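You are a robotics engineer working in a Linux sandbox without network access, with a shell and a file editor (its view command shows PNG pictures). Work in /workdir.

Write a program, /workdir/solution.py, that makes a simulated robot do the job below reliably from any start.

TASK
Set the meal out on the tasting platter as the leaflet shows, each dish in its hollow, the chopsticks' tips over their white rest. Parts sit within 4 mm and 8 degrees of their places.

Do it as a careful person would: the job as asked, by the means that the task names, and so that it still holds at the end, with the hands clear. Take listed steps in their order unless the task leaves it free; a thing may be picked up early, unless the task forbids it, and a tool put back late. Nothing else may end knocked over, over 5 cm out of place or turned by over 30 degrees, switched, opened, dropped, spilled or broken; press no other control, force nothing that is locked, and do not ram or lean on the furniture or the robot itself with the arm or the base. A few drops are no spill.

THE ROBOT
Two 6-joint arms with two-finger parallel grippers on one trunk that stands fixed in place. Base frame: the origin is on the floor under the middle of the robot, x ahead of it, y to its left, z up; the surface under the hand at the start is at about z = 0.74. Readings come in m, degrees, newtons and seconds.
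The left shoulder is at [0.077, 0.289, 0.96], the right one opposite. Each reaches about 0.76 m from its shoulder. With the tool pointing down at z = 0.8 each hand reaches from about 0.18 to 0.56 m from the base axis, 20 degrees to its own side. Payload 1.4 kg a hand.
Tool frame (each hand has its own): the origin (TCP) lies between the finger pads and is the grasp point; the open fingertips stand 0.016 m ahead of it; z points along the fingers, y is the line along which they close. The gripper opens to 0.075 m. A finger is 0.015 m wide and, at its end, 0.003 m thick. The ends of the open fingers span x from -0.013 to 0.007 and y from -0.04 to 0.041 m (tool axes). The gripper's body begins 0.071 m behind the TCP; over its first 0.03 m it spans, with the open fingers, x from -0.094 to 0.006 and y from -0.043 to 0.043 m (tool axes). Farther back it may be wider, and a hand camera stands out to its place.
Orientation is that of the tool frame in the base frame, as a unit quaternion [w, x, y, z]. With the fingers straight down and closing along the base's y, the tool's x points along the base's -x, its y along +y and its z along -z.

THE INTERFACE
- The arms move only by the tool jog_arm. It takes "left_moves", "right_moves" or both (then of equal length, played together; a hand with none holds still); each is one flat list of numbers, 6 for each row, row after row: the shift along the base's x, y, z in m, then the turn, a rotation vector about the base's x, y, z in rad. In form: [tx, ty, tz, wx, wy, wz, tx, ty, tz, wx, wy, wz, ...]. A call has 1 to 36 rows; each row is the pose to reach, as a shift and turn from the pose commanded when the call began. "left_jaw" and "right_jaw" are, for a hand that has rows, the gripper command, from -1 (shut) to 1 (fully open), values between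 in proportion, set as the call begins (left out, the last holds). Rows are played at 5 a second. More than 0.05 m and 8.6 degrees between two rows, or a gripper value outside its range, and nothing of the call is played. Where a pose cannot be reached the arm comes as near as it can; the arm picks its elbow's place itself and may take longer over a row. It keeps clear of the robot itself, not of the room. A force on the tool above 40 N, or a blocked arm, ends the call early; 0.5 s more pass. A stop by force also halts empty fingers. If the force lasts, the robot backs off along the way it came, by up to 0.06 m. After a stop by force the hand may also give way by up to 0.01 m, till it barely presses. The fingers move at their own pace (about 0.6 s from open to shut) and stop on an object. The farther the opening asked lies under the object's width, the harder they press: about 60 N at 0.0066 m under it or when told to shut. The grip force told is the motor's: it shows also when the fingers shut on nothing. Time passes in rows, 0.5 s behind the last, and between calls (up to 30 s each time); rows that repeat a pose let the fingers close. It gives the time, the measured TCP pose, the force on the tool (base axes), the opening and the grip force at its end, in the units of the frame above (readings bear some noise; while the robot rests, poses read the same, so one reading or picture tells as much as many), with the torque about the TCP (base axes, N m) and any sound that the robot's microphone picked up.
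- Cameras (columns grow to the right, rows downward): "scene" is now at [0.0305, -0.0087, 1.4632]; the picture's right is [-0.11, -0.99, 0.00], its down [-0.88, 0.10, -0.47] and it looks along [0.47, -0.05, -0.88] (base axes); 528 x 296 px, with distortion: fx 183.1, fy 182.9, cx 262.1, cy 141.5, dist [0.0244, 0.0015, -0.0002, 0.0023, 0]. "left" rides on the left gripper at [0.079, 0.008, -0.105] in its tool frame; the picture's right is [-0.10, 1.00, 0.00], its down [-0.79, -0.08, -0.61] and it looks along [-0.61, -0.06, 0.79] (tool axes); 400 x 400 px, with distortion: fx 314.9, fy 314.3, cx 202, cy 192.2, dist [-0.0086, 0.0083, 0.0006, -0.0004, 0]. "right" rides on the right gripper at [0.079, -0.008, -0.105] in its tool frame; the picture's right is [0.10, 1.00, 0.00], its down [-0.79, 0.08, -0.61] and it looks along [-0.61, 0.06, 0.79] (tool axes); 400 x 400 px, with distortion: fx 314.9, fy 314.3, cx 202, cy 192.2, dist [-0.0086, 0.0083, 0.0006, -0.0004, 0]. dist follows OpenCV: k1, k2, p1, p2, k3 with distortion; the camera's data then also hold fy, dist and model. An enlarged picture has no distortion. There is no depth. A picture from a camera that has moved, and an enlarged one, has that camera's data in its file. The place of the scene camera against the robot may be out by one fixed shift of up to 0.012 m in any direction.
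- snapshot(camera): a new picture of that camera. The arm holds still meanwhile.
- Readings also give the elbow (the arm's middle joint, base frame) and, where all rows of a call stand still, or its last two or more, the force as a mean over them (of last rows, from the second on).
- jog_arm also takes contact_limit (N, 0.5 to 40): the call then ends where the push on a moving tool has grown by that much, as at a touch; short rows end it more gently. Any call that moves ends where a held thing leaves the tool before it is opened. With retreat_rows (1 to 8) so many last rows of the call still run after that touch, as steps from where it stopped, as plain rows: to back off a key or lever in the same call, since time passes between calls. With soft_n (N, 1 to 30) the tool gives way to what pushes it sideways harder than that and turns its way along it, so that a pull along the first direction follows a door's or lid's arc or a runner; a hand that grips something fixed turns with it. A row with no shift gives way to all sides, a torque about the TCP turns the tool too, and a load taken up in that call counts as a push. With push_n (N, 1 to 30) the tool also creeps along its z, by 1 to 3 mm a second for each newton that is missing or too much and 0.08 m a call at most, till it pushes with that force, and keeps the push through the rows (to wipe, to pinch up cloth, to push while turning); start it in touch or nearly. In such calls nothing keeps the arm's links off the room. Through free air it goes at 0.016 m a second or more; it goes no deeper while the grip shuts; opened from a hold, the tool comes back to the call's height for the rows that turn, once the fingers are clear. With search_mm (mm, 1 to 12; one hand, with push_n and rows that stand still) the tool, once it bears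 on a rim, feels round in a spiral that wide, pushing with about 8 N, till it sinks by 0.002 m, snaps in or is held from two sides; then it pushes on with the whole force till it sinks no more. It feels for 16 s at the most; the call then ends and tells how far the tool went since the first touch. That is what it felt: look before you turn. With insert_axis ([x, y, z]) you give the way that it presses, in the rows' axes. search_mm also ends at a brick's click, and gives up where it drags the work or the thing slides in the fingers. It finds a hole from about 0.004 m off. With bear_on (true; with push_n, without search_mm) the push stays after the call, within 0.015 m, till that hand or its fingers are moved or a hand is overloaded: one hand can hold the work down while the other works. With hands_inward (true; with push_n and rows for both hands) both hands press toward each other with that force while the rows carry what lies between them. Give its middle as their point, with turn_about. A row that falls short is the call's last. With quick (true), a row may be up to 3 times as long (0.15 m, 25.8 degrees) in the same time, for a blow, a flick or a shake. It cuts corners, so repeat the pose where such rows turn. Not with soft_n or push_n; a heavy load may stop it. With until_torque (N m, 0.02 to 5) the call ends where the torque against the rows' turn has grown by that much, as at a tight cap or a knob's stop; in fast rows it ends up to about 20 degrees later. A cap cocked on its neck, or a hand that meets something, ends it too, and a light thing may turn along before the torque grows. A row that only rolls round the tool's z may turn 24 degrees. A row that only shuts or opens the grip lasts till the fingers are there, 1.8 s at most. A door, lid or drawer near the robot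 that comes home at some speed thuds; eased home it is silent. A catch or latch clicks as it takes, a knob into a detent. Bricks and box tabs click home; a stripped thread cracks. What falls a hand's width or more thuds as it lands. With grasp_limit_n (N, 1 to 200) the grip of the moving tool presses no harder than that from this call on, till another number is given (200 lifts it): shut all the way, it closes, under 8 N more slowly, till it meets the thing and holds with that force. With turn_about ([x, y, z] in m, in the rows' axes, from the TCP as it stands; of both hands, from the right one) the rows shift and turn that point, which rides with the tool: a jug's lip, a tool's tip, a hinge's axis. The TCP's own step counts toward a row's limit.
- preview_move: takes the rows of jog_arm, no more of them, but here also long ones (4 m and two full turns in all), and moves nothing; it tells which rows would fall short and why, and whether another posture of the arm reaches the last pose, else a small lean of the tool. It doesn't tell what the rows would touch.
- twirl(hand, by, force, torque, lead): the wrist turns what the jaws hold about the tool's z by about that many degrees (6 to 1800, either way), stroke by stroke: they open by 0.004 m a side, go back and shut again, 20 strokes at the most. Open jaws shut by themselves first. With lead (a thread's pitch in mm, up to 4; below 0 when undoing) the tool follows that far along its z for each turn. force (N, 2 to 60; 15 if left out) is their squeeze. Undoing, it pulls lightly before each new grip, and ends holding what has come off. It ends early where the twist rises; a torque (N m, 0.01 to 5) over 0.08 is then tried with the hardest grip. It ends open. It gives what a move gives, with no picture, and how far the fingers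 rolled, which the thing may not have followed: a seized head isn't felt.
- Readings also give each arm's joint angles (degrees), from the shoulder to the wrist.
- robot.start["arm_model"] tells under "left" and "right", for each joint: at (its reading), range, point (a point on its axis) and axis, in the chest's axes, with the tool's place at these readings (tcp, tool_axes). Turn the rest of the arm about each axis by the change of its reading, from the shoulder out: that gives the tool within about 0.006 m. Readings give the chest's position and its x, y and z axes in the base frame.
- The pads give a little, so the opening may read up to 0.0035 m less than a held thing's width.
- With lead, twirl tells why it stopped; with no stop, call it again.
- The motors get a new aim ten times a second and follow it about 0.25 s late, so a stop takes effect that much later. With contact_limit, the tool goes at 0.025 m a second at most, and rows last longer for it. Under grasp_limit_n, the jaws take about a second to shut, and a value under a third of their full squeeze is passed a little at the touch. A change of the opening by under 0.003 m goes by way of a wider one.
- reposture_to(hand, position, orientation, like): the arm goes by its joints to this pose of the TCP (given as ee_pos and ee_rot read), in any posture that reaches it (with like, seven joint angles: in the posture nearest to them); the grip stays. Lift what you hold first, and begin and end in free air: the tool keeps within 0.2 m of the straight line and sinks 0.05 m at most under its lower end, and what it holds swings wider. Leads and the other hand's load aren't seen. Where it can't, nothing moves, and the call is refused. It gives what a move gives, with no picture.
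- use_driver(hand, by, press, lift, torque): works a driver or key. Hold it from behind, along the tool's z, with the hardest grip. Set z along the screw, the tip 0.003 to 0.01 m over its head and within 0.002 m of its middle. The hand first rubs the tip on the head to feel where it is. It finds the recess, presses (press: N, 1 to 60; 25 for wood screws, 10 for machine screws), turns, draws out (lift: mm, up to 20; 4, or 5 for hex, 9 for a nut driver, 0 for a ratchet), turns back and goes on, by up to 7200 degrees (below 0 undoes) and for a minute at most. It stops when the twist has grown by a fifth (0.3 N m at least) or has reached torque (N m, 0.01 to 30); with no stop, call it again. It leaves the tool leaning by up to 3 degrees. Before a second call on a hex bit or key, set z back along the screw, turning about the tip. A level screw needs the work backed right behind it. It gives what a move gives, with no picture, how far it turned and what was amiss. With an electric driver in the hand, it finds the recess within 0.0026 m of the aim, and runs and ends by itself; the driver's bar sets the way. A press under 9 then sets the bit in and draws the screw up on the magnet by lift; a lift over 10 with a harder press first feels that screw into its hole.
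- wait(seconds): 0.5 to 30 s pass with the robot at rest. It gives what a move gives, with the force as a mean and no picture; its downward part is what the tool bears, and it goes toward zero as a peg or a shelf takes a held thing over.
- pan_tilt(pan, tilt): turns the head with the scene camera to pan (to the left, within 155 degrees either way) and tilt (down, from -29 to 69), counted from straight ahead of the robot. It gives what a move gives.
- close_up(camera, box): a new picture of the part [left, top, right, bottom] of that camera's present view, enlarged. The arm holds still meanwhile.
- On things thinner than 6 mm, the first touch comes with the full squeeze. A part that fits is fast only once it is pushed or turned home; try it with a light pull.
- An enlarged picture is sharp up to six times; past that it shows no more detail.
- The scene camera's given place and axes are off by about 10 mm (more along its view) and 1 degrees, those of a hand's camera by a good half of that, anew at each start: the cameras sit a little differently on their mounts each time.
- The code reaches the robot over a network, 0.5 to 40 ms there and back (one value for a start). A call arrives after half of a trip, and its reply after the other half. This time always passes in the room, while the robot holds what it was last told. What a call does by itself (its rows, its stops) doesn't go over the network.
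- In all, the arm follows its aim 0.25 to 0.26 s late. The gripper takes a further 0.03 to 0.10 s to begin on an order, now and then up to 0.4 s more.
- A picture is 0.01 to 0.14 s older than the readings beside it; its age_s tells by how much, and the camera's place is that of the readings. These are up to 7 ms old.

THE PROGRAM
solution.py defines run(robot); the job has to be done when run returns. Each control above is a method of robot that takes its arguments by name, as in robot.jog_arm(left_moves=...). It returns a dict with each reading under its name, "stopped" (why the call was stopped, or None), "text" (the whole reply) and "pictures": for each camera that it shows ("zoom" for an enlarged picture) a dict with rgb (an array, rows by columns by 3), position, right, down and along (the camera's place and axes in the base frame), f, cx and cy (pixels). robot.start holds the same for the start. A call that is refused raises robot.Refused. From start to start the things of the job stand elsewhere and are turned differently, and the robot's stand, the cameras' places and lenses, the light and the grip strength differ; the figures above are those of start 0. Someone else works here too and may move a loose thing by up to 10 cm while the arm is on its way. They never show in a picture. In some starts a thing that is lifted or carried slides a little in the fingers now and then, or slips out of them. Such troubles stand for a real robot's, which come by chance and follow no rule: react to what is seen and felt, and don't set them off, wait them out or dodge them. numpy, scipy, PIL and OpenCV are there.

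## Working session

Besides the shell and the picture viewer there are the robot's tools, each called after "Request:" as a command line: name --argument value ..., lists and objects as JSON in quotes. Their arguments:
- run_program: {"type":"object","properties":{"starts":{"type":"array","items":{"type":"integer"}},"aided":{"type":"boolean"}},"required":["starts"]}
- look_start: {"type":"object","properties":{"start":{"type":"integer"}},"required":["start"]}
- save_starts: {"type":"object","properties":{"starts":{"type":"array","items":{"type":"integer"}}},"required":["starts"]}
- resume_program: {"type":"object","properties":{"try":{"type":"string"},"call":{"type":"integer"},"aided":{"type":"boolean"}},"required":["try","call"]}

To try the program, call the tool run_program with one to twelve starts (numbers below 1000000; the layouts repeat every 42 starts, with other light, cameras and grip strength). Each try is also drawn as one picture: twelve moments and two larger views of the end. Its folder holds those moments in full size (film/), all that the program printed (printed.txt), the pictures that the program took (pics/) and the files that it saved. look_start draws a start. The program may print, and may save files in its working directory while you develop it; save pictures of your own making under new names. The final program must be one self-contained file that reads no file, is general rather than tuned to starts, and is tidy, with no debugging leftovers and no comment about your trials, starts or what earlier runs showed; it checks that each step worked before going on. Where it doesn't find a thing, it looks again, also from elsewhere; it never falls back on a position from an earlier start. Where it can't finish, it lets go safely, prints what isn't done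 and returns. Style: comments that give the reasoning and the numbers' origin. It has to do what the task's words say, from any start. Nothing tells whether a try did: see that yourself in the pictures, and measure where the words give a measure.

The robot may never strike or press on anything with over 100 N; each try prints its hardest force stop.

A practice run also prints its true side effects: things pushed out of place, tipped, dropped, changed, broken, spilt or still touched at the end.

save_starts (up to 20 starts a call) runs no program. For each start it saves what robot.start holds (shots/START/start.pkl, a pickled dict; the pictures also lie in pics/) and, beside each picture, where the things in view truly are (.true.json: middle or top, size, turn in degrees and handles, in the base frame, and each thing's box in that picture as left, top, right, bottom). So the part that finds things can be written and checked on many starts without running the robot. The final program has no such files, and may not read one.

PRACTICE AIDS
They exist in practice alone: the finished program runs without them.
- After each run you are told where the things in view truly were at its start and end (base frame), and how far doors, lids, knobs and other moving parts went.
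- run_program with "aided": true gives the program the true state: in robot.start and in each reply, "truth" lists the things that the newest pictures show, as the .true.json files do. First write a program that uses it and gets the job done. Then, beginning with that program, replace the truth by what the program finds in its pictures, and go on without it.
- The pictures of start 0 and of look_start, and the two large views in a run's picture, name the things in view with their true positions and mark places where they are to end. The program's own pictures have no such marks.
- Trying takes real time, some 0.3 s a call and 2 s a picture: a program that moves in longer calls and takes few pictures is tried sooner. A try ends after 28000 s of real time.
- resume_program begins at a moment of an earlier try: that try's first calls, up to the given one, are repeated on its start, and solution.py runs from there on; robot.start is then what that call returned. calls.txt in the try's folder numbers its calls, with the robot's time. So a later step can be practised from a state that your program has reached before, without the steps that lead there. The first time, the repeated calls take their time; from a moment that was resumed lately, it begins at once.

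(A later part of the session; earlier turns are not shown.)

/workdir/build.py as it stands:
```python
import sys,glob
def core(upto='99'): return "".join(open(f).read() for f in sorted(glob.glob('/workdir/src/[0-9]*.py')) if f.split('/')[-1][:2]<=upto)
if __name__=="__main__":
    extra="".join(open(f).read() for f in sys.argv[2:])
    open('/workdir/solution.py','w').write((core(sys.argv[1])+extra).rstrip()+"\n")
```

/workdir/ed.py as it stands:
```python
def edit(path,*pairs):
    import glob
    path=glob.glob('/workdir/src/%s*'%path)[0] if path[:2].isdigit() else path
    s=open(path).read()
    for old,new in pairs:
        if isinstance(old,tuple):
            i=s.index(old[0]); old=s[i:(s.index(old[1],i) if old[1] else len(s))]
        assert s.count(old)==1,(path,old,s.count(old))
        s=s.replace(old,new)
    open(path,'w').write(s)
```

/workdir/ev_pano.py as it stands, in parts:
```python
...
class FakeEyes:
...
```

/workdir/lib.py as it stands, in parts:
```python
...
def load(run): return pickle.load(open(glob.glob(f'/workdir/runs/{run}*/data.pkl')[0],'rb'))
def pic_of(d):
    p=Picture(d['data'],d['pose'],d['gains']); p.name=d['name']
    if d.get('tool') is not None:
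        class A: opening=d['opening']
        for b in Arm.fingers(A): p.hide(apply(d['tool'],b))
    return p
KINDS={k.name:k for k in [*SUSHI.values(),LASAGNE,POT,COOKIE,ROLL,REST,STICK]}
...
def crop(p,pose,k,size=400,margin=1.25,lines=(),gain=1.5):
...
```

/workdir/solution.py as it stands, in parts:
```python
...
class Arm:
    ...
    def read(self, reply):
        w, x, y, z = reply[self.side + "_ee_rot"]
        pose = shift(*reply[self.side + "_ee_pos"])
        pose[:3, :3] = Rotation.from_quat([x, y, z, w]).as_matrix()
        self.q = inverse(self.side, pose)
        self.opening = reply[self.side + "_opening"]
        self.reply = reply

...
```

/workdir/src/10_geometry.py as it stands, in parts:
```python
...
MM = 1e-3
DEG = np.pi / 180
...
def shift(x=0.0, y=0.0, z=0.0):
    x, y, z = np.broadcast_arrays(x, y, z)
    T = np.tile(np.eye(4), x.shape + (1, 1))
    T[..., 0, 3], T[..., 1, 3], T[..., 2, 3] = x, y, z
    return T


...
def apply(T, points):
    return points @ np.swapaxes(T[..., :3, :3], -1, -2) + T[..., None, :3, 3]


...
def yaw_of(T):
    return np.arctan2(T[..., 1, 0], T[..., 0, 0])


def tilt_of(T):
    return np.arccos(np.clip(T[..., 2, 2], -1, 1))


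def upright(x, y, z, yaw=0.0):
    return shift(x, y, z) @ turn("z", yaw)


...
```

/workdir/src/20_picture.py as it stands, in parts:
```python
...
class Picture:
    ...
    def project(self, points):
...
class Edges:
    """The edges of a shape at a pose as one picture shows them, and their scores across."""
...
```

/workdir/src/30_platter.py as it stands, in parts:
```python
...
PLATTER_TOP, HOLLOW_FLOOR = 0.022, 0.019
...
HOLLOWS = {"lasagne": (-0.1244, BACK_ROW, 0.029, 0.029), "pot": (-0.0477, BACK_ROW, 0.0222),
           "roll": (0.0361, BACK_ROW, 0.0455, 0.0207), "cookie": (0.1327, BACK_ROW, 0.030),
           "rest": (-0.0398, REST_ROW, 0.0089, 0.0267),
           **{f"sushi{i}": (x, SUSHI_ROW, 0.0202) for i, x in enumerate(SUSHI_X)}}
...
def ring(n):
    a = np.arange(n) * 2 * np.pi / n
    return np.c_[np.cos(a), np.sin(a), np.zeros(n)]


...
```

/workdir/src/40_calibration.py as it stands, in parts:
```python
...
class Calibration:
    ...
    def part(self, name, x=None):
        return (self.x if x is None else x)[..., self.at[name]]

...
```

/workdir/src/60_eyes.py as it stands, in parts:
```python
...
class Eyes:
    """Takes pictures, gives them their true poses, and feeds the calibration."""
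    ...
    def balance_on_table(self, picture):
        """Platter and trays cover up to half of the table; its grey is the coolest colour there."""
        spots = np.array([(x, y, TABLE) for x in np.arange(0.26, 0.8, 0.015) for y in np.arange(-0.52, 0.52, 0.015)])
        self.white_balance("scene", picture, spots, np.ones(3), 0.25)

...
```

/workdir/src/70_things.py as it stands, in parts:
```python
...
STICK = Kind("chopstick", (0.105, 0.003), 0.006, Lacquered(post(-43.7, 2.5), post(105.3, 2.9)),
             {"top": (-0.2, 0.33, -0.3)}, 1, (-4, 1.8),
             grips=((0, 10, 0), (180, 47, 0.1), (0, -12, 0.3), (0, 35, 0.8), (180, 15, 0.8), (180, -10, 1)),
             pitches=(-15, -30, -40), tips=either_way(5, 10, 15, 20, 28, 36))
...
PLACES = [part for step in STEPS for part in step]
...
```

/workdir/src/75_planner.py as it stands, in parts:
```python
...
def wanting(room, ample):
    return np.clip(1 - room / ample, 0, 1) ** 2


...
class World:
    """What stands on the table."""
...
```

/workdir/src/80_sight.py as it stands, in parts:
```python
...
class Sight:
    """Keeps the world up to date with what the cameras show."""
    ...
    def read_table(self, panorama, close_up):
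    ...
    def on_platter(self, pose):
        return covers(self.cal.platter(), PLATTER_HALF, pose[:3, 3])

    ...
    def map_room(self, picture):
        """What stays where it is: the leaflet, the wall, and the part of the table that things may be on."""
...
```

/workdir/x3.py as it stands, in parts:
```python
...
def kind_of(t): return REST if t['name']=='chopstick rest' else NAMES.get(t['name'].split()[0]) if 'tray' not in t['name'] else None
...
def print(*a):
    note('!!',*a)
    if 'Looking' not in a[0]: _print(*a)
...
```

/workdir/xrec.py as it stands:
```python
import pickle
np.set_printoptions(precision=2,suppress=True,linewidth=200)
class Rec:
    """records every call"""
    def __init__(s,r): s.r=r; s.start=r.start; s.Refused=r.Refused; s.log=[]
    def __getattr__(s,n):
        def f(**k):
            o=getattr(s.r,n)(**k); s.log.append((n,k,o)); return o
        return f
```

```bash
cd /workdir; for s in 55 56 58 59 60 53; do echo == $s; grep -E '!!|survey|round [a-z]|Trace' runs/023_start$s/log.txt | cut -c1-170 | awk '{k=$0; sub(/^[0-9]+ /,"",k); k=substr(k,1,30); if(c[k]++<2) print}' | head -24; done
```

```text
== 55
59 survey summer [5.4 0.2 -2.0] 4
88 survey summer [5.1 0.2 -2.0] 4
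116 survey lasagn [3.1 -0.5 -2.1] 0 summer [5.3 0.0 -2.0] 4
146 survey summer [5.5 0.1 -2.0] 4
179 survey summer [5.9 -0.2 -2.0] 4
218 !! Looking again: the fingers do not get down beside the summer roll
517 !! INJECT chopstick [35.4 7.2 79.9]
521 !! Looking again: injected slip
530 !! LANDED ([0.45, 0.019, 0.78], 0) ([0.354, 0.069, 0.743], 0)
530 !! Looking again: the chopstick is out of reach
538 !! Looking again: the chopstick is out of reach
586 !! Not done: chopstick
== 56
88 survey white  [386.0 310.3 0.0] 0
119 survey white  [385.8 310.1 0.0] 0
145 survey white  [385.6 245.4 0.0] 0
181 survey white  [385.6 292.0 0.0] 0
193 !! INJECT nori sushi [44.2 28.6 77.1]
197 !! Looking again: injected slip
206 survey white  [385.6 291.3 0.0] 0
206 !! LANDED ([0.54, 0.23, 0.756], 0) ([0.448, 0.284, 0.756], 0)
238 survey white  [385.5 204.8 0.0] 0
265 survey white  [385.5 208.8 0.0] 0
271 !! Looking again: the cucumber sushi is not where it was
280 survey white  [385.6 310.3 0.0] 0
307 survey cucumb [-0.5 -2.3 0.5] 0 white  [385.5 208.8 0.0] 0
335 survey cucumb [-0.4 -2.3 0.5] 0 white  [385.6 310.4 0.0] 0
362 survey cucumb [-0.5 -2.3 0.5] 0 white  [385.8 288.9 0.0] 0
389 survey cucumb [-0.4 -2.4 0.5] 0 white  [385.8 310.3 0.0] 0
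426 survey cucumb [-0.5 -2.4 0.5] 0 white  [385.6 310.2 0.0] 0
426 !! Looking again: the white rest is out of reach
434 survey cucumb [-0.4 -2.4 0.5] 0 white  [385.5 245.4 0.0] 0
434 !! Looking again: the white rest is out of reach
442 survey cucumb [-0.5 -2.4 0.5] 0 white  [385.4 275.1 0.0] 0
458 survey cucumb [-0.4 -2.3 0.5] 0 white  [385.6 310.2 0.0] 0
490 !! Not done: white rest, chopstick, chopstick
== 58
59 survey chopst [11.1 3.0 -0.1] 0
63 !! Looking again: the sauce pot is not where it was
87 !! INJECT sauce pot [58.2 -46.1 79.0]
93 !! Looking again: injected slip
102 !! LANDED ([0.572, -0.458, 0.756], 0)
115 !! INJECT sauce pot [53.9 -16.5 79.3]
120 !! INJECT sauce pot [58.4 -29.7 80.6]
124 !! Looking again: injected slip
133 survey MISSING sauce pot
133 !! LANDED ([0.603, -0.164, 0.77], 143)
168 round sauce pot [4.3 1.0 -13.5]
204 survey sauce  [4.7 1.5 -13.5] 143
208 !! Looking again: the sauce pot is not where it was
217 survey MISSING sauce pot
219 round sauce pot [-436.1 180.9 -13.5]
228 survey sauce  [-436.2 180.9 -13.5] 143
236 survey sauce  [-436.2 180.9 -13.5] 143
279 survey sauce  [-436.3 180.8 -13.5] 143
305 survey chopst [2.5 -29.4 -0.0] 0 sauce  [-436.3 180.8 -13.5] 143
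332 survey sauce  [-436.3 180.8 -13.5] 143
359 survey chopst [2.3 -26.4 -0.0] 0 sauce  [-436.3 180.8 -13.5] 143
386 survey sauce  [-436.4 180.8 -13.5] 143
414 survey sauce  [-436.4 180.8 -13.5] 143
522 survey sauce  [-436.4 180.7 -13.5] 143
== 59
99 !! INJECT lasagne [51.6 -39.4 80.7]
105 !! Looking again: injected slip
114 !! LANDED ([0.506, -0.392, 0.762], 0)
127 !! INJECT lasagne [59.2 -15.6 80.7]
132 !! INJECT lasagne [60.6 -13.4 85.1]
136 !! Looking again: injected slip
145 survey lasagn [2.2 -0.0 -2.0] 0
145 !! LANDED ([0.585, -0.152, 0.782], 0)
211 !! Looking again: the fingers did not close on the summer roll
584 !! The meal is set out.
== 60
113 survey lasagn [2.0 0.2 -2.0] 0
262 !! INJECT cucumber sushi [59.8 38.2 85.5]
266 !! Looking again: injected slip
275 !! LANDED ([0.222, 0.373, 0.752], 0) ([0.58, 0.379, 0.752], 0)
455 !! INJECT chopstick [28.2 7.7 81.1]
459 !! Looking again: injected slip
468 !! LANDED ([0.264, 0.084, 0.743], 90) ([0.348, 0.061, 0.78], 0)
495 !! The meal is set out.
== 53
116 survey lasagn [1.9 0.8 -2.0] 0
335 survey cucumb [-1.4 2.3 0.5] 0
362 survey cucumb [-1.5 2.2 0.5] 0
374 !! INJECT sesame sushi [46.8 11.4 80.5]
378 !! Looking again: injected slip
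387 survey cucumb [-1.4 2.2 0.5] 0 MISSING sesame sushi
387 !! LANDED ([0.46, 0.128, 0.796], 0) ([0.454, 0.094, 0.771], 0)
419 round sesame sushi [10.0 -6.2 -21.5]
423 !! Looking again: the sesame sushi is not where it was
432 survey cucumb [-1.3 2.3 0.5] 0 MISSING sesame sushi
464 round sesame sushi [9.9 -6.0 -21.5]
464 !! Looking again: the sesame sushi is out of reach
473 survey cucumb [-1.3 2.2 0.5] 0 MISSING sesame sushi
508 !! Looking again: a sesame sushi is not to be seen
517 survey MISSING sesame sushi
552 !! Looking again: a sesame sushi is not to be seen
561 survey MISSING sesame sushi
626 survey cucumb [-1.3 2.4 0.5] 0 MISSING sesame sushi
653 survey cucumb [-1.3 2.3 0.5] 0 MISSING sesame sushi
680 survey cucumb [-1.4 2.2 0.5] 0 MISSING sesame sushi
680 !! Not done: sesame sushi
```

```bash
cd /workdir; cat > t2.py <<'E'
from ev_pano import *
ims=[]
run=sys.argv[1]; K=KINDS[sys.argv[3]]
D=load(run); P=[d for d in D if d['tag']=='pano']; C=[d for d in D if d['tag']=='close']
for n in eval(sys.argv[2]):
    d,c=P[n],C[n]
    ey=FakeEyes(d['platter'],d['gains']); w=World(ey.cal); s=Sight(ey,w); ref=s.refine; cand=s.candidates; cl=pic_of(c); p=pic_of(d); out=[]; col={}
    def candidates(k,p):
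        o=cand(k,p); col.update({id(P):m for m,P in o}); out.append(o); return o
    s.candidates=candidates
    def refine(k,pose,a):
        r=ref(k,pose,a)
        if k is K:
            print('  ',r[1][:3,3]*100,'col %.2f share %.2f'%(col[id(pose)],r[0])); E=Edges(k.shape,r[1],a,3)
            ims.append(crop(a,r[1],k,200,1.6,[(E.pixels,(255,0,0))],1.2))
        return r
    s.refine=refine; print(run,n,d['call'],s.__class__); s.read_table(p,cl); print('leaflet',s.leaflet[:2,3],yaw_of(s.leaflet)/DEG)
    im=p.raw.copy(); im[p.hidden>0]*=(1,0.6,0.6); im=cv2.resize(np.uint8(np.clip(im,0,255)),None,fx=1200/im.shape[1],fy=1200/im.shape[1])
row=np.hstack(ims[:6]+[ims[0]*0]*max(0,6-len(ims)))
cv2.imwrite('my/a.png',np.vstack([row,im])[...,::-1])
E
OMP_NUM_THREADS=1 python3 t2.py 023_start56 '(1,3)' 'white rest'
```

```text
023_start56 1 38 <class 'lib.Sight'>
   [ 30.36 -18.48  74.  ] col 0.63 share 0.88
   [ 30.85 -66.43  74.  ] col 0.47 share 0.40
   [ 24.14 -66.48  74.  ] col 0.40 share 0.33
leaflet [ 0.68 -0.06] 0.0
023_start56 3 88 <class 'lib.Sight'>
   [ 29.44 -18.81  74.  ] col 0.64 share 0.88
   [ 27.67 -66.76  74.  ] col 0.46 share 0.36
   [ 22.52 -66.79  74.  ] col 0.37 share 0.40
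leaflet [ 0.67 -0.06] 0.0
```

View /workdir/my/a.png

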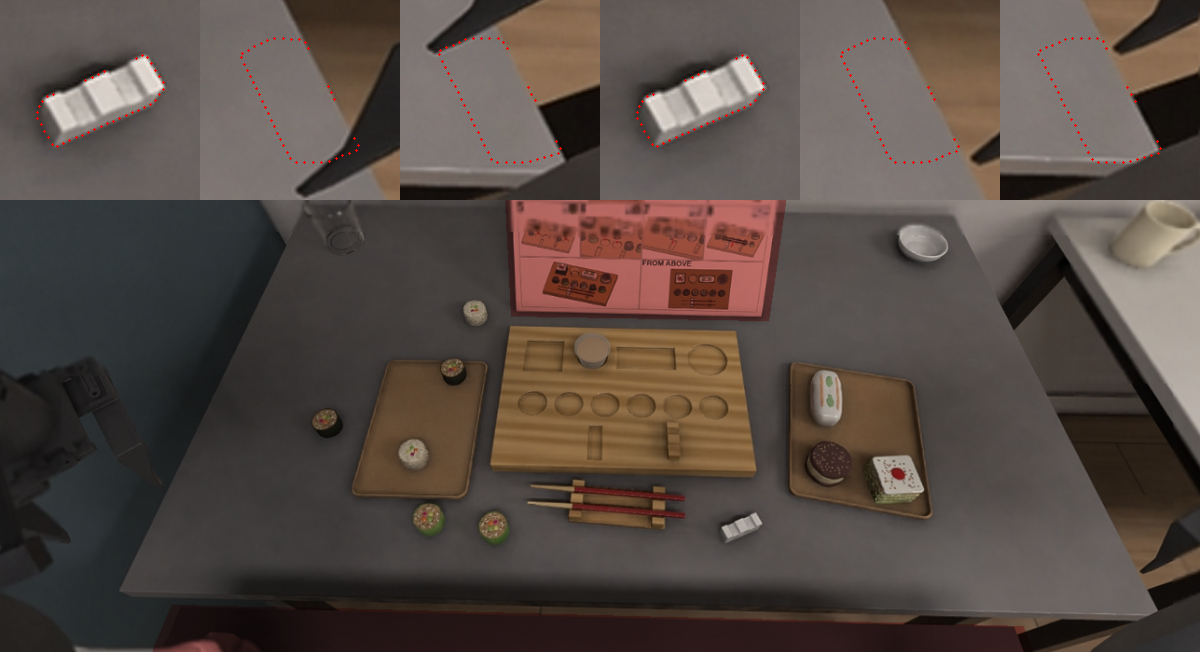

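```bash
cd /workdir; cat > /tmp/e1.py <<'E'
from ed import edit
edit('80',('''        if self.area is None:
            self.map_room(panorama)
''','''        self.map_room(panorama)
'''),("        self.area = None\n",""),("((-0.004, 0), (0.15","((-0.006, 0), (0.15"),
('"""What stays where it is: the leaflet, the wall,','"""The leaflet, the wall,'))
edit('90',('''        part.tries += 1
        goal, origin''','''        part.tries, thing.touched = part.tries + 1, True
        goal, origin'''),('''        finally:
            thing.touched = True
''',''))
edit('75',('''            cost = (3 * wanting(room, 9 * MM) + 1.5''','''            # Where nothing else is left, the tapered fingers may brush past a neighbour.
            cost = (3 * wanting(room, 9 * MM) + 30 * wanting(room + 2 * MM, 3.5 * MM) + 1.5'''),
(''' + 1.5 * wanting(margin[ok], 14 * DEG) + 3 * wanting(own, 0.02)
                    + 4 * wanting(view, 0.015) + 0.1''',''' + 3 * wanting(own, 0.02)
                    + 1.5 * wanting(margin[ok], 14 * DEG) + 4 * wanting(view, 0.015) + 0.1'''),
('(room > 1.5 * MM) & (own > 0)','(room > -1.5 * MM) & (own > 0)'))
E
python3 /tmp/e1.py; cat > t3.py <<'E'
from ev_pano import *
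ims=[]
for run in sys.argv[2:]:
  D=load(run); P=[d for d in D if d['tag']=='pano']; C=[d for d in D if d['tag']=='close']
  d,c=P[-1],C[-1]; cl=pic_of(c)
  pl=[t for t in d['truth'] if 'platter' in t['name']][0]; S=np.r_[d['platter'][:2,3]-pl['centre'][:2],0]
  for n,pose in d['things']:
    if sys.argv[1] in n:
        k=KINDS[n]; E=Edges(k.shape,pose,cl,3); t=min([t for t in d['truth'] if kind_of(t) is k],key=lambda t:np.linalg.norm(t['centre'][:2]-pose[:2,3]))
        G=upright(*(np.array(t['centre'])+S)[:2],pose[2,3],yaw_of(pose)); print(run,(pose-G)[:3,3]*1e3,tilt_of(pose)/DEG)
        ims.append(crop(cl,pose,k,300,1.5,[(E.pixels,(255,0,0)),(Edges(k.shape,G,cl,3).pixels,(0,255,255))],1.2))
cv2.imwrite('my/a.png',np.hstack(ims)[...,::-1])
E
python3 t3.py cucumber 023_start53 023_start56; awk '$1>196 && $1<222' runs/023_start59/log.txt | cut -c1-140
```

```text
023_start53 [-1.41  2.21  0.  ] 0.13238401170716285
023_start53 [-0.76 -1.13  0.  ] 0.13846159596493912
023_start56 [0.21 0.49 0.  ] 0.09655581240999395
023_start56 [-0.42 -2.32  0.  ] 0.07833690202682592
200   => seen [0.9 1.3 0.0] 0d true [1.3 0.3 0.0] tilt 0
200 --- summer roll [72.3 -32.0] 7.48 right tilt 51
203  loc 0.91 [-0.3 -0.5 0.2]
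205  loc 0.95 [-0.9 -0.5 -0.3]
210  back_off open 74.90 [70.8 -33.5 76.9]
211 !! Looking again: the fingers did not close on the summer roll
220 --- summer roll [72.2 -31.7] 9.24 right tilt 52
```

View /workdir/my/a.png

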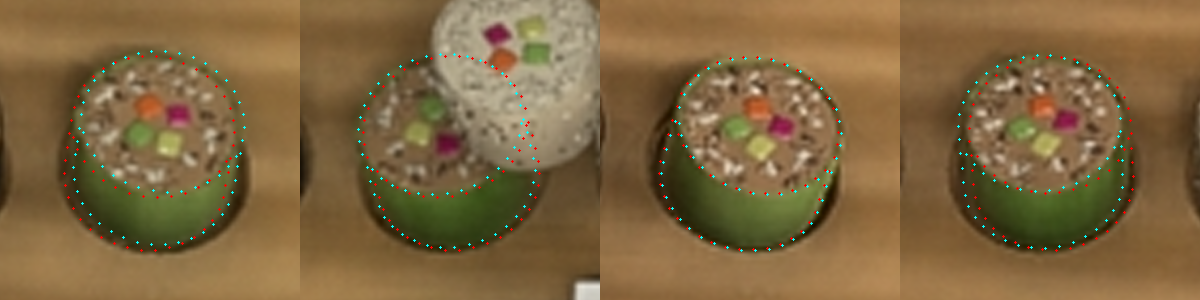

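```bash
cd /workdir; cat > t4.py <<'E'
from ev_pano import *
import multiprocessing as mp
def rims(p,platter,w):
    for h in HOLLOWS.values():
        if len(h)==3: pts=h[2]*ring(60)
        else: pts=np.array([(1,1,0),(1,-1,0),(-1,-1,0),(-1,1,0)])*(*h[2:],0)
        px=p.project(apply(platter,pts+(*h[:2],PLATTER_TOP)))
        cv2.polylines(p.hidden,[np.round(px).astype(np.int32)],True,1,w)
def one(f):
    D=pickle.load(open(f,'rb')); C=[d for d in D if d['tag']=='close']; P=[d for d in D if d['tag']=='pano']; out=[]; rng=np.random.default_rng(0)
    c=C[-1]; d=P[-1]; p=pic_of(d); e=Eyes(None,None,None); e.balance_on_table(p); c['gains']=e.gains['scene']
    pl=[t for t in c['truth'] if 'platter' in t['name']]
    if not pl: return []
    S=np.r_[c['platter'][:2,3]-pl[0]['centre'][:2],0]
    ey=FakeEyes(c['platter'],c['gains']); s=Sight(ey,World(ey.cal)); s.trays=[]; s.holder=shift(9)
    for t in c['truth']:
        k=kind_of(t)
        if not k or k is STICK or t['tilt']>1: continue
        G=upright(*(np.array(t['centre'])+S-(0,0,k.height/2)),t['yaw']*DEG)
        if not s.on_platter(G): continue
        pl_=min((c['platter']@P for kk,P in PLACES if kk is k),key=lambda P:np.linalg.norm((P-G)[:3,3])); G[2,3]=pl_[2,3]
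        starts=[pl_,G@shift(*rng.normal(0,2e-3,2))]; row=[]
        for w in (0,3,5):
            cl=pic_of(c)
            if w: rims(cl,c['platter'],w)
            r=[s.refine(k,st,cl) for st in starts]
            row.append([(*((x[1]-G)[:2,3]*1e3),x[0]) for x in r])
        out.append((k.name,f,row))
    return out
if __name__=='__main__':
    fs=sorted(glob.glob('runs/01[89]*/data.pkl')+glob.glob('runs/02[03]*/data.pkl'))
    R=sum(mp.Pool(2).map(one,fs),[]); pickle.dump(R,open('/tmp/R.pkl','wb'))
    for k in KINDS:
        a=np.array([r[2] for r in R if r[0]==k])
        if len(a): print('%-15s'%k,len(a),*['| rms %.2f p90 %.1f max %.1f sh %.2f/%.2f'%(np.sqrt((e**2).mean()),np.percentile(e,90),e.max(),a[:,i,:,2].min(),np.median(a[:,i,:,2])) for i in range(a.shape[1]) for e in [np.linalg.norm(a[:,i,:,:2],axis=-1)]])
E
time OMP_NUM_THREADS=1 timeout 570 python3 t4.py
```

```text
nori sushi      47 | rms 1.19 p90 1.6 max 3.7 sh 0.79/0.93 | rms 1.51 p90 2.3 max 3.4 sh 0.75/0.94 | rms 1.46 p90 2.2 max 3.3 sh 0.73/0.93
cucumber sushi  45 | rms 11.07 p90 2.1 max 104.2 sh 0.41/0.86 | rms 11.15 p90 2.0 max 105.1 sh 0.23/0.92 | rms 11.24 p90 1.9 max 106.0 sh 0.24/0.93
sesame sushi    43 | rms 3.82 p90 1.3 max 34.5 sh 0.56/0.92 | rms 3.80 p90 1.2 max 34.4 sh 0.54/0.97 | rms 3.82 p90 1.2 max 34.5 sh 0.56/0.97
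lasagne         25 | rms 1.08 p90 1.9 max 2.2 sh 0.88/0.97 | rms 1.12 p90 1.7 max 2.7 sh 0.92/0.99 | rms 1.04 p90 1.6 max 2.6 sh 0.91/1.00
sauce pot       24 | rms 1.47 p90 2.0 max 2.8 sh 0.79/0.89 | rms 1.53 p90 2.1 max 2.9 sh 0.83/0.95 | rms 1.52 p90 2.1 max 2.9 sh 0.85/0.96
cookie          24 | rms 1.31 p90 1.8 max 2.3 sh 0.82/0.94 | rms 1.29 p90 1.7 max 2.4 sh 0.93/0.98 | rms 1.29 p90 1.8 max 2.4 sh 0.95/1.00
summer roll     25 | rms 0.79 p90 1.2 max 1.6 sh 0.91/1.00 | rms 0.76 p90 1.2 max 1.7 sh 0.96/1.00 | rms 0.80 p90 1.2 max 1.7 sh 0.95/1.00
white rest      20 | rms 1.11 p90 1.6 max 2.2 sh 0.74/0.90 | rms 1.77 p90 2.8 max 4.3 sh 0.55/0.80 | rms 3.12 p90 4.3 max 10.9 sh 0.45/0.71
real	2m53.855s
user	5m33.448s
sys	0m3.571s
```

```bash
cd /workdir; awk '$1>219 && $1<300' runs/023_start59/log.txt | cut -c1-140 | head -24;  awk '$1>205 && $1<275' runs/023_start55/log.txt | cut -c1-140 | head -20; python3 sc.py 023 | cut -c1-230 | grep -v Looking | head -20
```

```text
220 --- summer roll [72.2 -31.7] 9.24 right tilt 52
223  loc 0.95 [-0.9 -0.3 0.1]
226  loc 0.95 [-0.9 -0.2 -1.5]
232  held 0.57 0.74 d [-0.1 -1.8 -0.1] e [-1.1 -3.8 -0.0] 1 
232  RELAY/BACK [28.8 -46.4 74.0]
236  held 0.49 0.59 d [-0.0 -1.6 -0.6] e [1.0 3.5 0.4] 2 
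238  down [-0.8 -1.7 -0.3] F 2.50 tilt 51
249   => seen [-287.8 -377.2 -19.0] 15d true [-288.7 -379.3 -19.0] tilt 0
249 --- summer roll [28.6 -46.7] 1.31 right tilt 16
252  loc 0.88 [0.1 -0.2 0.2]
254  loc 0.96 [0.4 -0.6 0.9]
259  held 0.73 0.84 d [-1.0 0.3 -0.4] e [0.6 -0.6 0.3] 1 
263  held 0.86 0.90 d [-0.8 0.3 -0.1] e [0.1 0.3 0.5] 5 
266  held 0.82 0.90 d [-0.8 0.3 -0.1] e [0.5 0.4 0.5] 5 
269  held 0.80 0.90 d [-0.8 0.3 -0.0] e [0.2 0.1 0.8] 5 
272  down [1.2 1.3 1.6] F 1.90 tilt 17
283   => seen [3.3 1.4 -0.0] 1d true [3.3 0.7 0.0] tilt 0
283 --- summer roll [57.7 -8.9] 1.92 right tilt 16
286  loc 0.80 [-0.0 0.5 0.1]
288  loc 0.75 [0.5 0.7 -0.3]
293  held 0.82 0.84 d [0.6 0.3 -0.1] e [1.1 0.5 -0.6] 1 
295  held 0.85 0.86 d [0.6 0.4 0.0] e [0.7 0.2 -0.6] 2 
298  held 0.82 0.87 d [0.6 0.5 0.1] e [0.4 -0.4 -0.7] 2 
208   => seen [-297.8 -73.7 -19.1] 62d true [-299.6 -72.9 -19.0] tilt 0
208 --- summer roll [31.9 -8.1] 4.19 left tilt 31
211  loc 0.94 [2.1 -0.8 -1.1]
213  loc 0.95 [2.6 -1.6 -1.4]
217  back_off open 61.90 [33.8 -7.4 77.5]
218 !! Looking again: the fingers do not get down beside the summer roll
227 --- summer roll [31.9 -8.1] 5.52 left tilt 32
230  loc 0.99 [0.7 -1.7 -0.6]
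233  loc 0.85 [-0.4 -1.5 -1.2]
240  held 0.75 0.86 d [0.9 -0.9 1.0] e [0.6 -2.1 -1.0] 0 
245  held 0.69 0.80 d [0.8 -1.0 0.8] e [-0.4 0.4 0.6] 1 
248  held 0.84 0.89 d [0.8 -1.3 1.2] e [0.5 1.3 -0.8] 1 
250  down [0.6 0.1 -0.4] F 1.60 tilt 31
261   => seen [0.0 -0.8 -0.0] 0d true [-0.5 -1.9 0.0] tilt 0
261 --- nori sushi [41.4 31.4] 0.11 left tilt 0
264  loc 0.93 [-1.4 -1.5 0.5]
266  loc 0.93 [-0.0 -1.4 0.2]
271  held 1.00 1.00 d [-0.6 -0.3 -0.3] e [-0.7 -1.0 -1.6] 1 
274  held 1.00 1.00 d [-0.5 -0.3 -0.2] e [-0.2 -0.1 -0.8] 0 
023_start53 FAIL sesam 54.9 nori  1.5 cooki 1.4 turn 1 tilt 0 | moves 17 relay 1 round 58 astray 0
      cucumber 335   => seen [-0.5 1.8 -0.0] 0d true [0.9 -0.5 -0.5] tilt 0
      374 !! INJECT sesame sushi [46.8 11.4 80.5]
      387 survey cucumb [-1.4 2.2 0.5] 0 MISSING sesame sushi
      387 !! LANDED ([0.46, 0.128, 0.796], 0) ([0.454, 0.094, 0.771], 0)
      432 survey cucumb [-1.3 2.3 0.5] 0 MISSING sesame sushi
      473 survey cucumb [-1.3 2.2 0.5] 0 MISSING sesame sushi
      517 survey MISSING sesame sushi
      561 survey MISSING sesame sushi
      626 survey cucumb [-1.3 2.4 0.5] 0 MISSING sesame sushi
      653 survey cucumb [-1.3 2.3 0.5] 0 MISSING sesame sushi
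      680 survey cucumb [-1.4 2.2 0.5] 0 MISSING sesame sushi
      680 !! Not done: sesame sushi
023_start55 FAIL chops 25.6 chops 2.2 cucum 1.7 turn 1 tilt 0 | moves 24 relay 2 round 0 astray 0
      chopstick 505   => seen [-1.7 2.6 -0.1] 0d true [-1.6 2.4 0.0] tilt 0
      517 !! INJECT chopstick [35.4 7.2 79.9]
      530 !! LANDED ([0.45, 0.019, 0.78], 0) ([0.354, 0.069, 0.743], 0)
      586 !! Not done: chopstick
023_start56 FAIL white 227.6 chops 91.3 chops 69.0 turn 66 tilt 0 | moves 21 relay 1 round 0 astray 0
      193 !! INJECT nori sushi [44.2 28.6 77.1]
```

```bash
cd /workdir; python3 build.py 90 xrec.py x3.py; python3 -c "import ast;ast.parse(open('solution.py').read())"; OMP_NUM_THREADS=1 timeout 300 python3 fake.py '(2,8)' | cut -c1-300
```

```text
2 37s lasagn@[ 0.48 -0.36] 3.9r(9,p-0,l-0)(-3,p-0,l-0)RELAY; summer@[ 0.51 -0.25] 5.5r(-29,p35,l-11)(67,p35,l-15)
8 26s chopst@[0.2  0.12] 6.0r(34,p20,l28)(57,p20,l0)
```

Request:
run_program --starts '[20,21,22,23,24,25,26,27]' --aided true

```text
start 20: the program ran to its end; ended at 771 s after 453 calls; force stops 0; side effects: none; picture: runs/024_start20/film.png
truly, at the start (base frame, m): tasting platter middle [0.41, 0.0, 0.76], turned -90.0 degrees; nori sushi piece middle [0.264, 0.265, 0.756], turned 22.0 degrees; sesame sushi piece middle [0.461, 0.464, 0.752], turned -137.0 degrees; sesame sushi piece middle [0.228, 0.443, 0.752], turned 93.0 degrees; nori sushi piece middle [0.619, 0.273, 0.752], turned -108.0 degrees; cucumber sushi piece middle [0.339, 0.327, 0.756], turned -86.0 degrees; lasagne square middle [0.244, -0.258, 0.758], turned 69.0 degrees; mint summer roll middle [0.454, -0.378, 0.762], turned -161.0 degrees; small cookie sandwich middle [0.337, -0.324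, 0.761], turned 79.0 degrees; chopstick rest middle [0.238, -0.14, 0.751], turned 97.0 degrees; red chopstick middle [0.216, 0.071, 0.761], turned -95.0 degrees; red chopstick middle [0.24, 0.069, 0.761], turned -95.0 degrees; sushi tray middle [0.352, 0.292, 0.745], turned -85.0 degrees; chopstick holder middle [0.227, 0.055, 0.751], turned -95.0 degrees; takeaway tray middle [0.4, -0.325, 0.745], turned -90.0 degrees
truly, at the end (base frame, m): tasting platter middle [0.41, 0.0, 0.76], turned -90.0 degrees; nori sushi piece middle [0.387, 0.135, 0.771], turned 37.0 degrees; cucumber sushi piece middle [0.389, -0.136, 0.771], turned 134.0 degrees; sesame sushi piece middle [0.388, 0.028, 0.771], turned 149.0 degrees; sesame sushi piece middle [0.389, -0.028, 0.771], turned 35.0 degrees; nori sushi piece middle [0.389, -0.082, 0.771], turned -123.0 degrees; cucumber sushi piece middle [0.389, 0.081, 0.771], turned -112.0 degrees; lasagne square middle [0.477, 0.124, 0.777], turned 180.0 degrees; peanut sauce pot middle [0.477, 0.049, 0.774], turned -135.0 degrees; mint summer roll middle [0.475, -0.037, 0.777], turned -90.0 degrees; small cookie sandwich middle [0.476, -0.133, 0.776], turned 109.0 degrees; chopstick rest middle [0.325, 0.041, 0.77], turned 90.0 degrees; red chopstick middle [0.337, 0.001, 0.78], turned -90.0 degrees; red chopstick middle [0.313, 0.0, 0.78], turned -90.0 degrees; sushi tray middle [0.352, 0.292, 0.745], turned -85.0 degrees; takeaway tray middle [0.4, -0.325, 0.745], turned -90.0 degrees
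The meal is set out.

start 21: the program ran to its end; ended at 858 s after 514 calls; force stops 0; side effects: none; picture: runs/024_start21/film.png
truly, at the start (base frame, m): tasting platter middle [0.434, 0.115, 0.76], turned -96.0 degrees; nori sushi piece middle [0.492, 0.372, 0.756], turned -125.0 degrees; cucumber sushi piece middle [0.235, 0.389, 0.752], turned -29.0 degrees; sesame sushi piece middle [0.34, 0.459, 0.756], turned 96.0 degrees; sesame sushi piece middle [0.369, 0.533, 0.752], turned 10.0 degrees; nori sushi piece middle [0.392, 0.371, 0.756], turned 161.0 degrees; cucumber sushi piece middle [0.579, 0.354, 0.752], turned 24.0 degrees; lasagne square middle [0.214, -0.215, 0.758], turned -78.0 degrees; mint summer roll middle [0.374, -0.18, 0.762], turned 85.0 degrees; chopstick rest middle [0.241, -0.092, 0.751], turned 166.0 degrees; red chopstick middle [0.21, 0.12, 0.761], turned -101.0 degrees; red chopstick middle [0.233, 0.116, 0.761], turned -101.0 degrees; chopstick holder middle [0.219, 0.103, 0.751], turned -101.0 degrees; sushi tray middle [0.4, 0.41, 0.745], turned -90.0 degrees; takeaway tray middle [0.4, -0.225, 0.745], turned -90.0 degrees
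truly, at the end (base frame, m): tasting platter middle [0.434, 0.115, 0.76], turned -96.0 degrees; nori sushi piece middle [0.402, 0.038, 0.771], turned -177.0 degrees; cucumber sushi piece middle [0.42, 0.199, 0.771], turned -6.0 degrees; sesame sushi piece middle [0.415, 0.145, 0.771], turned 29.0 degrees; sesame sushi piece middle [0.408, 0.091, 0.771], turned -116.0 degrees; nori sushi piece middle [0.425, 0.252, 0.771], turned 140.0 degrees; cucumber sushi piece middle [0.396, -0.016, 0.771], turned -117.0 degrees; lasagne square middle [0.513, 0.232, 0.777], turned -7.0 degrees; peanut sauce pot middle [0.504, 0.156, 0.774], turned -77.0 degrees; mint summer roll middle [0.496, 0.072, 0.777], turned 84.0 degrees; small cookie sandwich middle [0.485, -0.025, 0.776], turned -32.0 degrees; chopstick rest middle [0.353, 0.164, 0.77], turned 84.0 degrees; red chopstick middle [0.361, 0.123, 0.78], turned -96.0 degrees; red chopstick middle [0.337, 0.127, 0.78], turned -96.0 degrees; sushi tray middle [0.4, 0.41, 0.745], turned -90.0 degrees; chopstick holder middle [0.218, 0.103, 0.751], turned -101.0 degrees
The meal is set out.

start 22: the program ran to its end; ended at 927 s after 541 calls; force stops 0; side effects: none; picture: runs/024_start22/film.png
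truly, at the start (base frame, m): tasting platter middle [0.48, 0.0, 0.76], turned -95.0 degrees; nori sushi piece middle [0.667, 0.38, 0.752], turned -40.0 degrees; cucumber sushi piece middle [0.529, 0.28, 0.756], turned -13.0 degrees; sesame sushi piece middle [0.271, 0.309, 0.752], turned -53.0 degrees; sesame sushi piece middle [0.393, 0.344, 0.756], turned 103.0 degrees; nori sushi piece middle [0.465, 0.278, 0.756], turned -9.0 degrees; cucumber sushi piece middle [0.619, 0.315, 0.752], turned 179.0 degrees; lasagne square middle [0.306, -0.296, 0.762], turned -119.0 degrees; mint summer roll middle [0.423, -0.288, 0.762], turned -7.0 degrees; small cookie sandwich middle [0.389, -0.385, 0.761], turned -126.0 degrees; chopstick rest middle [0.302, -0.078, 0.751], turned 167.0 degrees; red chopstick middle [0.25, 0.089, 0.761], turned -94.0 degrees; red chopstick middle [0.274, 0.088, 0.761], turned -94.0 degrees; chopstick holder middle [0.261, 0.073, 0.751], turned -94.0 degrees; takeaway tray middle [0.371, -0.327, 0.745], turned -97.0 degrees; sushi tray middle [0.45, 0.31, 0.745], turned -90.0 degrees
truly, at the end (base frame, m): tasting platter middle [0.48, 0.0, 0.76], turned -95.0 degrees; nori sushi piece middle [0.452, -0.079, 0.771], turned -91.0 degrees; cucumber sushi piece middle [0.465, 0.083, 0.771], turned -33.0 degrees; sesame sushi piece middle [0.456, -0.025, 0.771], turned -28.0 degrees; sesame sushi piece middle [0.46, 0.031, 0.771], turned -7.0 degrees; nori sushi piece middle [0.469, 0.137, 0.771], turned -29.0 degrees; cucumber sushi piece middle [0.447, -0.133, 0.771], turned 111.0 degrees; lasagne square middle [0.556, 0.12, 0.777], turned 83.0 degrees; peanut sauce pot middle [0.55, 0.042, 0.774], turned 63.0 degrees; mint summer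 roll middle [0.543, -0.04, 0.777], turned 86.0 degrees; small cookie sandwich middle [0.534, -0.138, 0.776], turned -33.0 degrees; chopstick rest middle [0.397, 0.049, 0.77], turned -95.0 degrees; red chopstick middle [0.406, 0.008, 0.78], turned -95.0 degrees; red chopstick middle [0.383, 0.01, 0.78], turned -95.0 degrees; sushi tray middle [0.45, 0.31, 0.745], turned -90.0 degrees; takeaway tray middle [0.371, -0.327, 0.745], turned -97.0 degrees
The meal is set out.

start 23: the program ran to its end; ended at 809 s after 468 calls; force stops 0; side effects: none; picture: runs/024_start23/film.png
truly, at the start (base frame, m): tasting platter middle [0.469, 0.059, 0.76], turned -91.0 degrees; nori sushi piece middle [0.279, 0.352, 0.752], turned -30.0 degrees; cucumber sushi piece middle [0.53, 0.358, 0.756], turned 48.0 degrees; sesame sushi piece middle [0.613, 0.451, 0.752], turned 63.0 degrees; sesame sushi piece middle [0.342, 0.494, 0.752], turned 44.0 degrees; nori sushi piece middle [0.434, 0.49, 0.752], turned -69.0 degrees; lasagne square middle [0.299, -0.194, 0.758], turned 155.0 degrees; peanut sauce pot middle [0.299, -0.369, 0.756], turned -35.0 degrees; mint summer roll middle [0.563, -0.454, 0.758], turned 46.0 degrees; small cookie sandwich middle [0.618, -0.309, 0.757], turned -138.0 degrees; chopstick rest middle [0.291, -0.034, 0.751], turned 151.0 degrees; red chopstick middle [0.258, 0.155, 0.761], turned -90.0 degrees; red chopstick middle [0.282, 0.155, 0.761], turned -90.0 degrees; chopstick holder middle [0.27, 0.14, 0.751], turned -90.0 degrees; takeaway tray middle [0.451, -0.275, 0.745], turned -90.0 degrees; sushi tray middle [0.45, 0.36, 0.745], turned -90.0 degrees
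truly, at the end (base frame, m): tasting platter middle [0.469, 0.059, 0.76], turned -91.0 degrees; nori sushi piece middle [0.45, 0.195, 0.771], turned -61.0 degrees; cucumber sushi piece middle [0.449, 0.14, 0.771], turned 31.0 degrees; sesame sushi piece middle [0.448, 0.032, 0.771], turned -13.0 degrees; sesame sushi piece middle [0.447, 0.087, 0.771], turned -32.0 degrees; nori sushi piece middle [0.445, -0.021, 0.771], turned -126.0 degrees; cucumber sushi piece middle [0.444, -0.075, 0.771], turned -50.0 degrees; lasagne square middle [0.537, 0.183, 0.777], turned -92.0 degrees; peanut sauce pot middle [0.535, 0.104, 0.774], turned 80.0 degrees; mint summer roll middle [0.534, 0.023, 0.777], turned 89.0 degrees; small cookie sandwich middle [0.531, -0.075, 0.776], turned -109.0 degrees; chopstick rest middle [0.383, 0.102, 0.77], turned 89.0 degrees; red chopstick middle [0.37, 0.061, 0.78], turned -92.0 degrees; red chopstick middle [0.395, 0.06, 0.78], turned -91.0 degrees; sushi tray middle [0.45, 0.36, 0.745], turned -90.0 degrees; chopstick holder middle [0.269, 0.14, 0.751], turned -90.0 degrees
The meal is set out.

start 24: the program ran to its end; ended at 760 s after 438 calls; force stops 0; side effects: none; picture: runs/024_start24/film.png
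truly, at the start (base frame, m): tasting platter middle [0.432, 0.018, 0.76], turned -94.0 degrees; nori sushi piece middle [0.275, 0.405, 0.752], turned 91.0 degrees; cucumber sushi piece middle [0.233, 0.266, 0.752], turned 39.0 degrees; sesame sushi piece middle [0.346, 0.363, 0.756], turned 29.0 degrees; sesame sushi piece middle [0.618, 0.29, 0.752], turned -123.0 degrees; cucumber sushi piece middle [0.394, 0.272, 0.756], turned -45.0 degrees; peanut sauce pot middle [0.242, -0.239, 0.756], turned 153.0 degrees; mint summer roll middle [0.39, -0.299, 0.762], turned -8.0 degrees; chopstick rest middle [0.236, -0.113, 0.751], turned 13.0 degrees; red chopstick middle [0.223, 0.094, 0.761], turned -87.0 degrees; red chopstick middle [0.247, 0.095, 0.761], turned -87.0 degrees; chopstick holder middle [0.235, 0.08, 0.751], turned -87.0 degrees; sushi tray middle [0.4, 0.31, 0.745], turned -90.0 degrees; takeaway tray middle [0.4, -0.325, 0.745], turned -90.0 degrees
truly, at the end (base frame, m): tasting platter middle [0.432, 0.018, 0.76], turned -94.0 degrees; nori sushi piece middle [0.419, 0.154, 0.771], turned 27.0 degrees; cucumber sushi piece middle [0.402, -0.114, 0.771], turned -10.0 degrees; sesame sushi piece middle [0.412, 0.046, 0.771], turned -35.0 degrees; sesame sushi piece middle [0.409, -0.007, 0.771], turned -172.0 degrees; nori sushi piece middle [0.405, -0.062, 0.771], turned 112.0 degrees; cucumber sushi piece middle [0.415, 0.1, 0.771], turned -78.0 degrees; lasagne square middle [0.504, 0.138, 0.777], turned 175.0 degrees; peanut sauce pot middle [0.502, 0.063, 0.774], turned 105.0 degrees; mint summer roll middle [0.496, -0.022, 0.777], turned 88.0 degrees; small cookie sandwich middle [0.49, -0.12, 0.776], turned 160.0 degrees; chopstick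 rest middle [0.348, 0.064, 0.77], turned -94.0 degrees; red chopstick middle [0.358, 0.023, 0.78], turned -94.0 degrees; red chopstick middle [0.335, 0.024, 0.78], turned -94.0 degrees; sushi tray middle [0.401, 0.309, 0.745], turned -90.0 degrees; takeaway tray middle [0.4, -0.325, 0.745], turned -90.0 degrees
The meal is set out.

start 25: the program ran to its end; ended at 1119 s after 581 calls; force stops 0; side effects: none; picture: runs/024_start25/film.png
truly, at the start (base frame, m): tasting platter middle [0.532, 0.064, 0.76], turned -89.0 degrees; nori sushi piece middle [0.489, 0.529, 0.752], turned -10.0 degrees; sesame sushi piece middle [0.544, 0.334, 0.756], turned -142.0 degrees; sesame sushi piece middle [0.419, 0.306, 0.756], turned -120.0 degrees; nori sushi piece middle [0.657, 0.333, 0.752], turned 149.0 degrees; cucumber sushi piece middle [0.314, 0.355, 0.752], turned 27.0 degrees; peanut sauce pot middle [0.466, -0.318, 0.76], turned -82.0 degrees; mint summer roll middle [0.527, -0.228, 0.762], turned 90.0 degrees; small cookie sandwich middle [0.399, -0.442, 0.757], turned 107.0 degrees; chopstick rest middle [0.337, -0.191, 0.751], turned -41.0 degrees; red chopstick middle [0.308, 0.101, 0.761], turned -78.0 degrees; red chopstick middle [0.332, 0.106, 0.761], turned -78.0 degrees; chopstick holder middle [0.323, 0.089, 0.751], turned -78.0 degrees; sushi tray middle [0.5, 0.36, 0.745], turned -90.0 degrees; takeaway tray middle [0.5, -0.275, 0.745], turned -90.0 degrees
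truly, at the end (base frame, m): tasting platter middle [0.532, 0.064, 0.76], turned -89.0 degrees; nori sushi piece middle [0.508, 0.198, 0.771], turned -53.0 degrees; cucumber sushi piece middle [0.515, -0.072, 0.771], turned -23.0 degrees; sesame sushi piece middle [0.511, 0.037, 0.771], turned 174.0 degrees; sesame sushi piece middle [0.51, 0.09, 0.771], turned -163.0 degrees; nori sushi piece middle [0.513, -0.018, 0.771], turned 121.0 degrees; cucumber sushi piece middle [0.509, 0.144, 0.771], turned -76.0 degrees; lasagne square middle [0.735, -0.203, 0.758], turned -48.0 degrees; peanut sauce pot middle [0.598, 0.114, 0.774], turned -21.0 degrees; mint summer roll middle [0.6, 0.03, 0.777], turned 94.0 degrees; small cookie sandwich middle [0.604, -0.066, 0.776], turned 154.0 degrees; chopstick rest middle [0.446, 0.102, 0.77], turned -89.0 degrees; red chopstick middle [0.435, 0.063, 0.78], turned -89.0 degrees; red chopstick middle [0.459, 0.063, 0.78], turned -89.0 degrees; sushi tray middle [0.5, 0.36, 0.745], turned -90.0 degrees
Not done: lasagne

start 26: the program ran to its end; ended at 933 s after 549 calls; force stops 0; side effects: none; picture: runs/024_start26/film.png
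truly, at the start (base frame, m): tasting platter middle [0.533, -0.053, 0.76], turned -94.0 degrees; nori sushi piece middle [0.344, 0.388, 0.752], turned 34.0 degrees; sesame sushi piece middle [0.607, 0.392, 0.752], turned 10.0 degrees; sesame sushi piece middle [0.354, 0.184, 0.752], turned -16.0 degrees; nori sushi piece middle [0.314, 0.271, 0.752], turned -52.0 degrees; cucumber sushi piece middle [0.481, 0.206, 0.756], turned -14.0 degrees; lasagne square middle [0.517, -0.419, 0.762], turned 39.0 degrees; small cookie sandwich middle [0.435, -0.33, 0.761], turned -90.0 degrees; chopstick rest middle [0.315, -0.346, 0.751], turned 92.0 degrees; red chopstick middle [0.314, 0.043, 0.761], turned -106.0 degrees; red chopstick middle [0.338, 0.037, 0.761], turned -106.0 degrees; chopstick holder middle [0.322, 0.026, 0.751], turned -106.0 degrees; sushi tray middle [0.5, 0.26, 0.745], turned -90.0 degrees; takeaway tray middle [0.5, -0.375, 0.745], turned -90.0 degrees
truly, at the end (base frame, m): tasting platter middle [0.533, -0.053, 0.76], turned -94.0 degrees; nori sushi piece middle [0.521, 0.084, 0.771], turned -106.0 degrees; cucumber sushi piece middle [0.502, -0.185, 0.771], turned 70.0 degrees; sesame sushi piece middle [0.513, -0.026, 0.771], turned -39.0 degrees; sesame sushi piece middle [0.509, -0.079, 0.771], turned -36.0 degrees; nori sushi piece middle [0.507, -0.132, 0.771], turned -87.0 degrees; cucumber sushi piece middle [0.518, 0.029, 0.771], turned -48.0 degrees; lasagne square middle [0.609, 0.065, 0.777], turned 174.0 degrees; peanut sauce pot middle [0.604, -0.009, 0.774], turned -180.0 degrees; mint summer roll middle [0.597, -0.093, 0.777], turned -93.0 degrees; small cookie sandwich middle [0.591, -0.191, 0.776], turned -80.0 degrees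; chopstick rest middle [0.45, -0.006, 0.77], turned 86.0 degrees; red chopstick middle [0.435, -0.045, 0.78], turned -95.0 degrees; red chopstick middle [0.46, -0.049, 0.78], turned -94.0 degrees; sushi tray middle [0.5, 0.26, 0.745], turned -90.0 degrees
The meal is set out.

start 27: the program ran to its end; ended at 764 s after 448 calls; force stops 0; side effects: none; picture: runs/024_start27/film.png
truly, at the start (base frame, m): tasting platter middle [0.483, -0.074, 0.76], turned -92.0 degrees; nori sushi piece middle [0.686, 0.272, 0.752], turned 109.0 degrees; cucumber sushi piece middle [0.41, 0.297, 0.756], turned -7.0 degrees; sesame sushi piece middle [0.281, 0.259, 0.752], turned 125.0 degrees; nori sushi piece middle [0.336, 0.377, 0.752], turned 33.0 degrees; cucumber sushi piece middle [0.451, 0.37, 0.752], turned 33.0 degrees; lasagne square middle [0.424, -0.535, 0.758], turned -101.0 degrees; peanut sauce pot middle [0.644, -0.455, 0.756], turned 56.0 degrees; mint summer roll middle [0.621, -0.345, 0.758], turned -116.0 degrees; small cookie sandwich middle [0.382, -0.383, 0.761], turned -9.0 degrees; chopstick rest middle [0.28, -0.142, 0.751], turned 56.0 degrees; red chopstick middle [0.256, 0.008, 0.761], turned -100.0 degrees; red chopstick middle [0.28, 0.004, 0.761], turned -100.0 degrees; chopstick holder middle [0.265, -0.009, 0.751], turned -100.0 degrees; sushi tray middle [0.45, 0.26, 0.745], turned -90.0 degrees; takeaway tray middle [0.45, -0.375, 0.745], turned -90.0 degrees
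truly, at the end (base frame, m): tasting platter middle [0.483, -0.074, 0.76], turned -92.0 degrees; nori sushi piece middle [0.456, -0.153, 0.771], turned 62.0 degrees; cucumber sushi piece middle [0.465, 0.007, 0.771], turned -54.0 degrees; sesame sushi piece middle [0.462, -0.046, 0.771], turned -9.0 degrees; sesame sushi piece middle [0.46, -0.1, 0.771], turned 138.0 degrees; nori sushi piece middle [0.467, 0.062, 0.771], turned -44.0 degrees; cucumber sushi piece middle [0.456, -0.209, 0.771], turned -44.0 degrees; lasagne square middle [0.555, 0.049, 0.777], turned -93.0 degrees; peanut sauce pot middle [0.549, -0.029, 0.774], turned 100.0 degrees; mint summer roll middle [0.547, -0.112, 0.777], turned -92.0 degrees; small cookie sandwich middle [0.542, -0.211, 0.776], turned -41.0 degrees; chopstick rest middle [0.398, -0.029, 0.77], turned 88.0 degrees; red chopstick middle [0.408, -0.073, 0.78], turned -92.0 degrees; red chopstick middle [0.385, -0.069, 0.78], turned -93.0 degrees; sushi tray middle [0.45, 0.26, 0.745], turned -90.0 degrees; takeaway tray middle [0.45, -0.375, 0.745], turned -90.0 degrees
The meal is set out.
```

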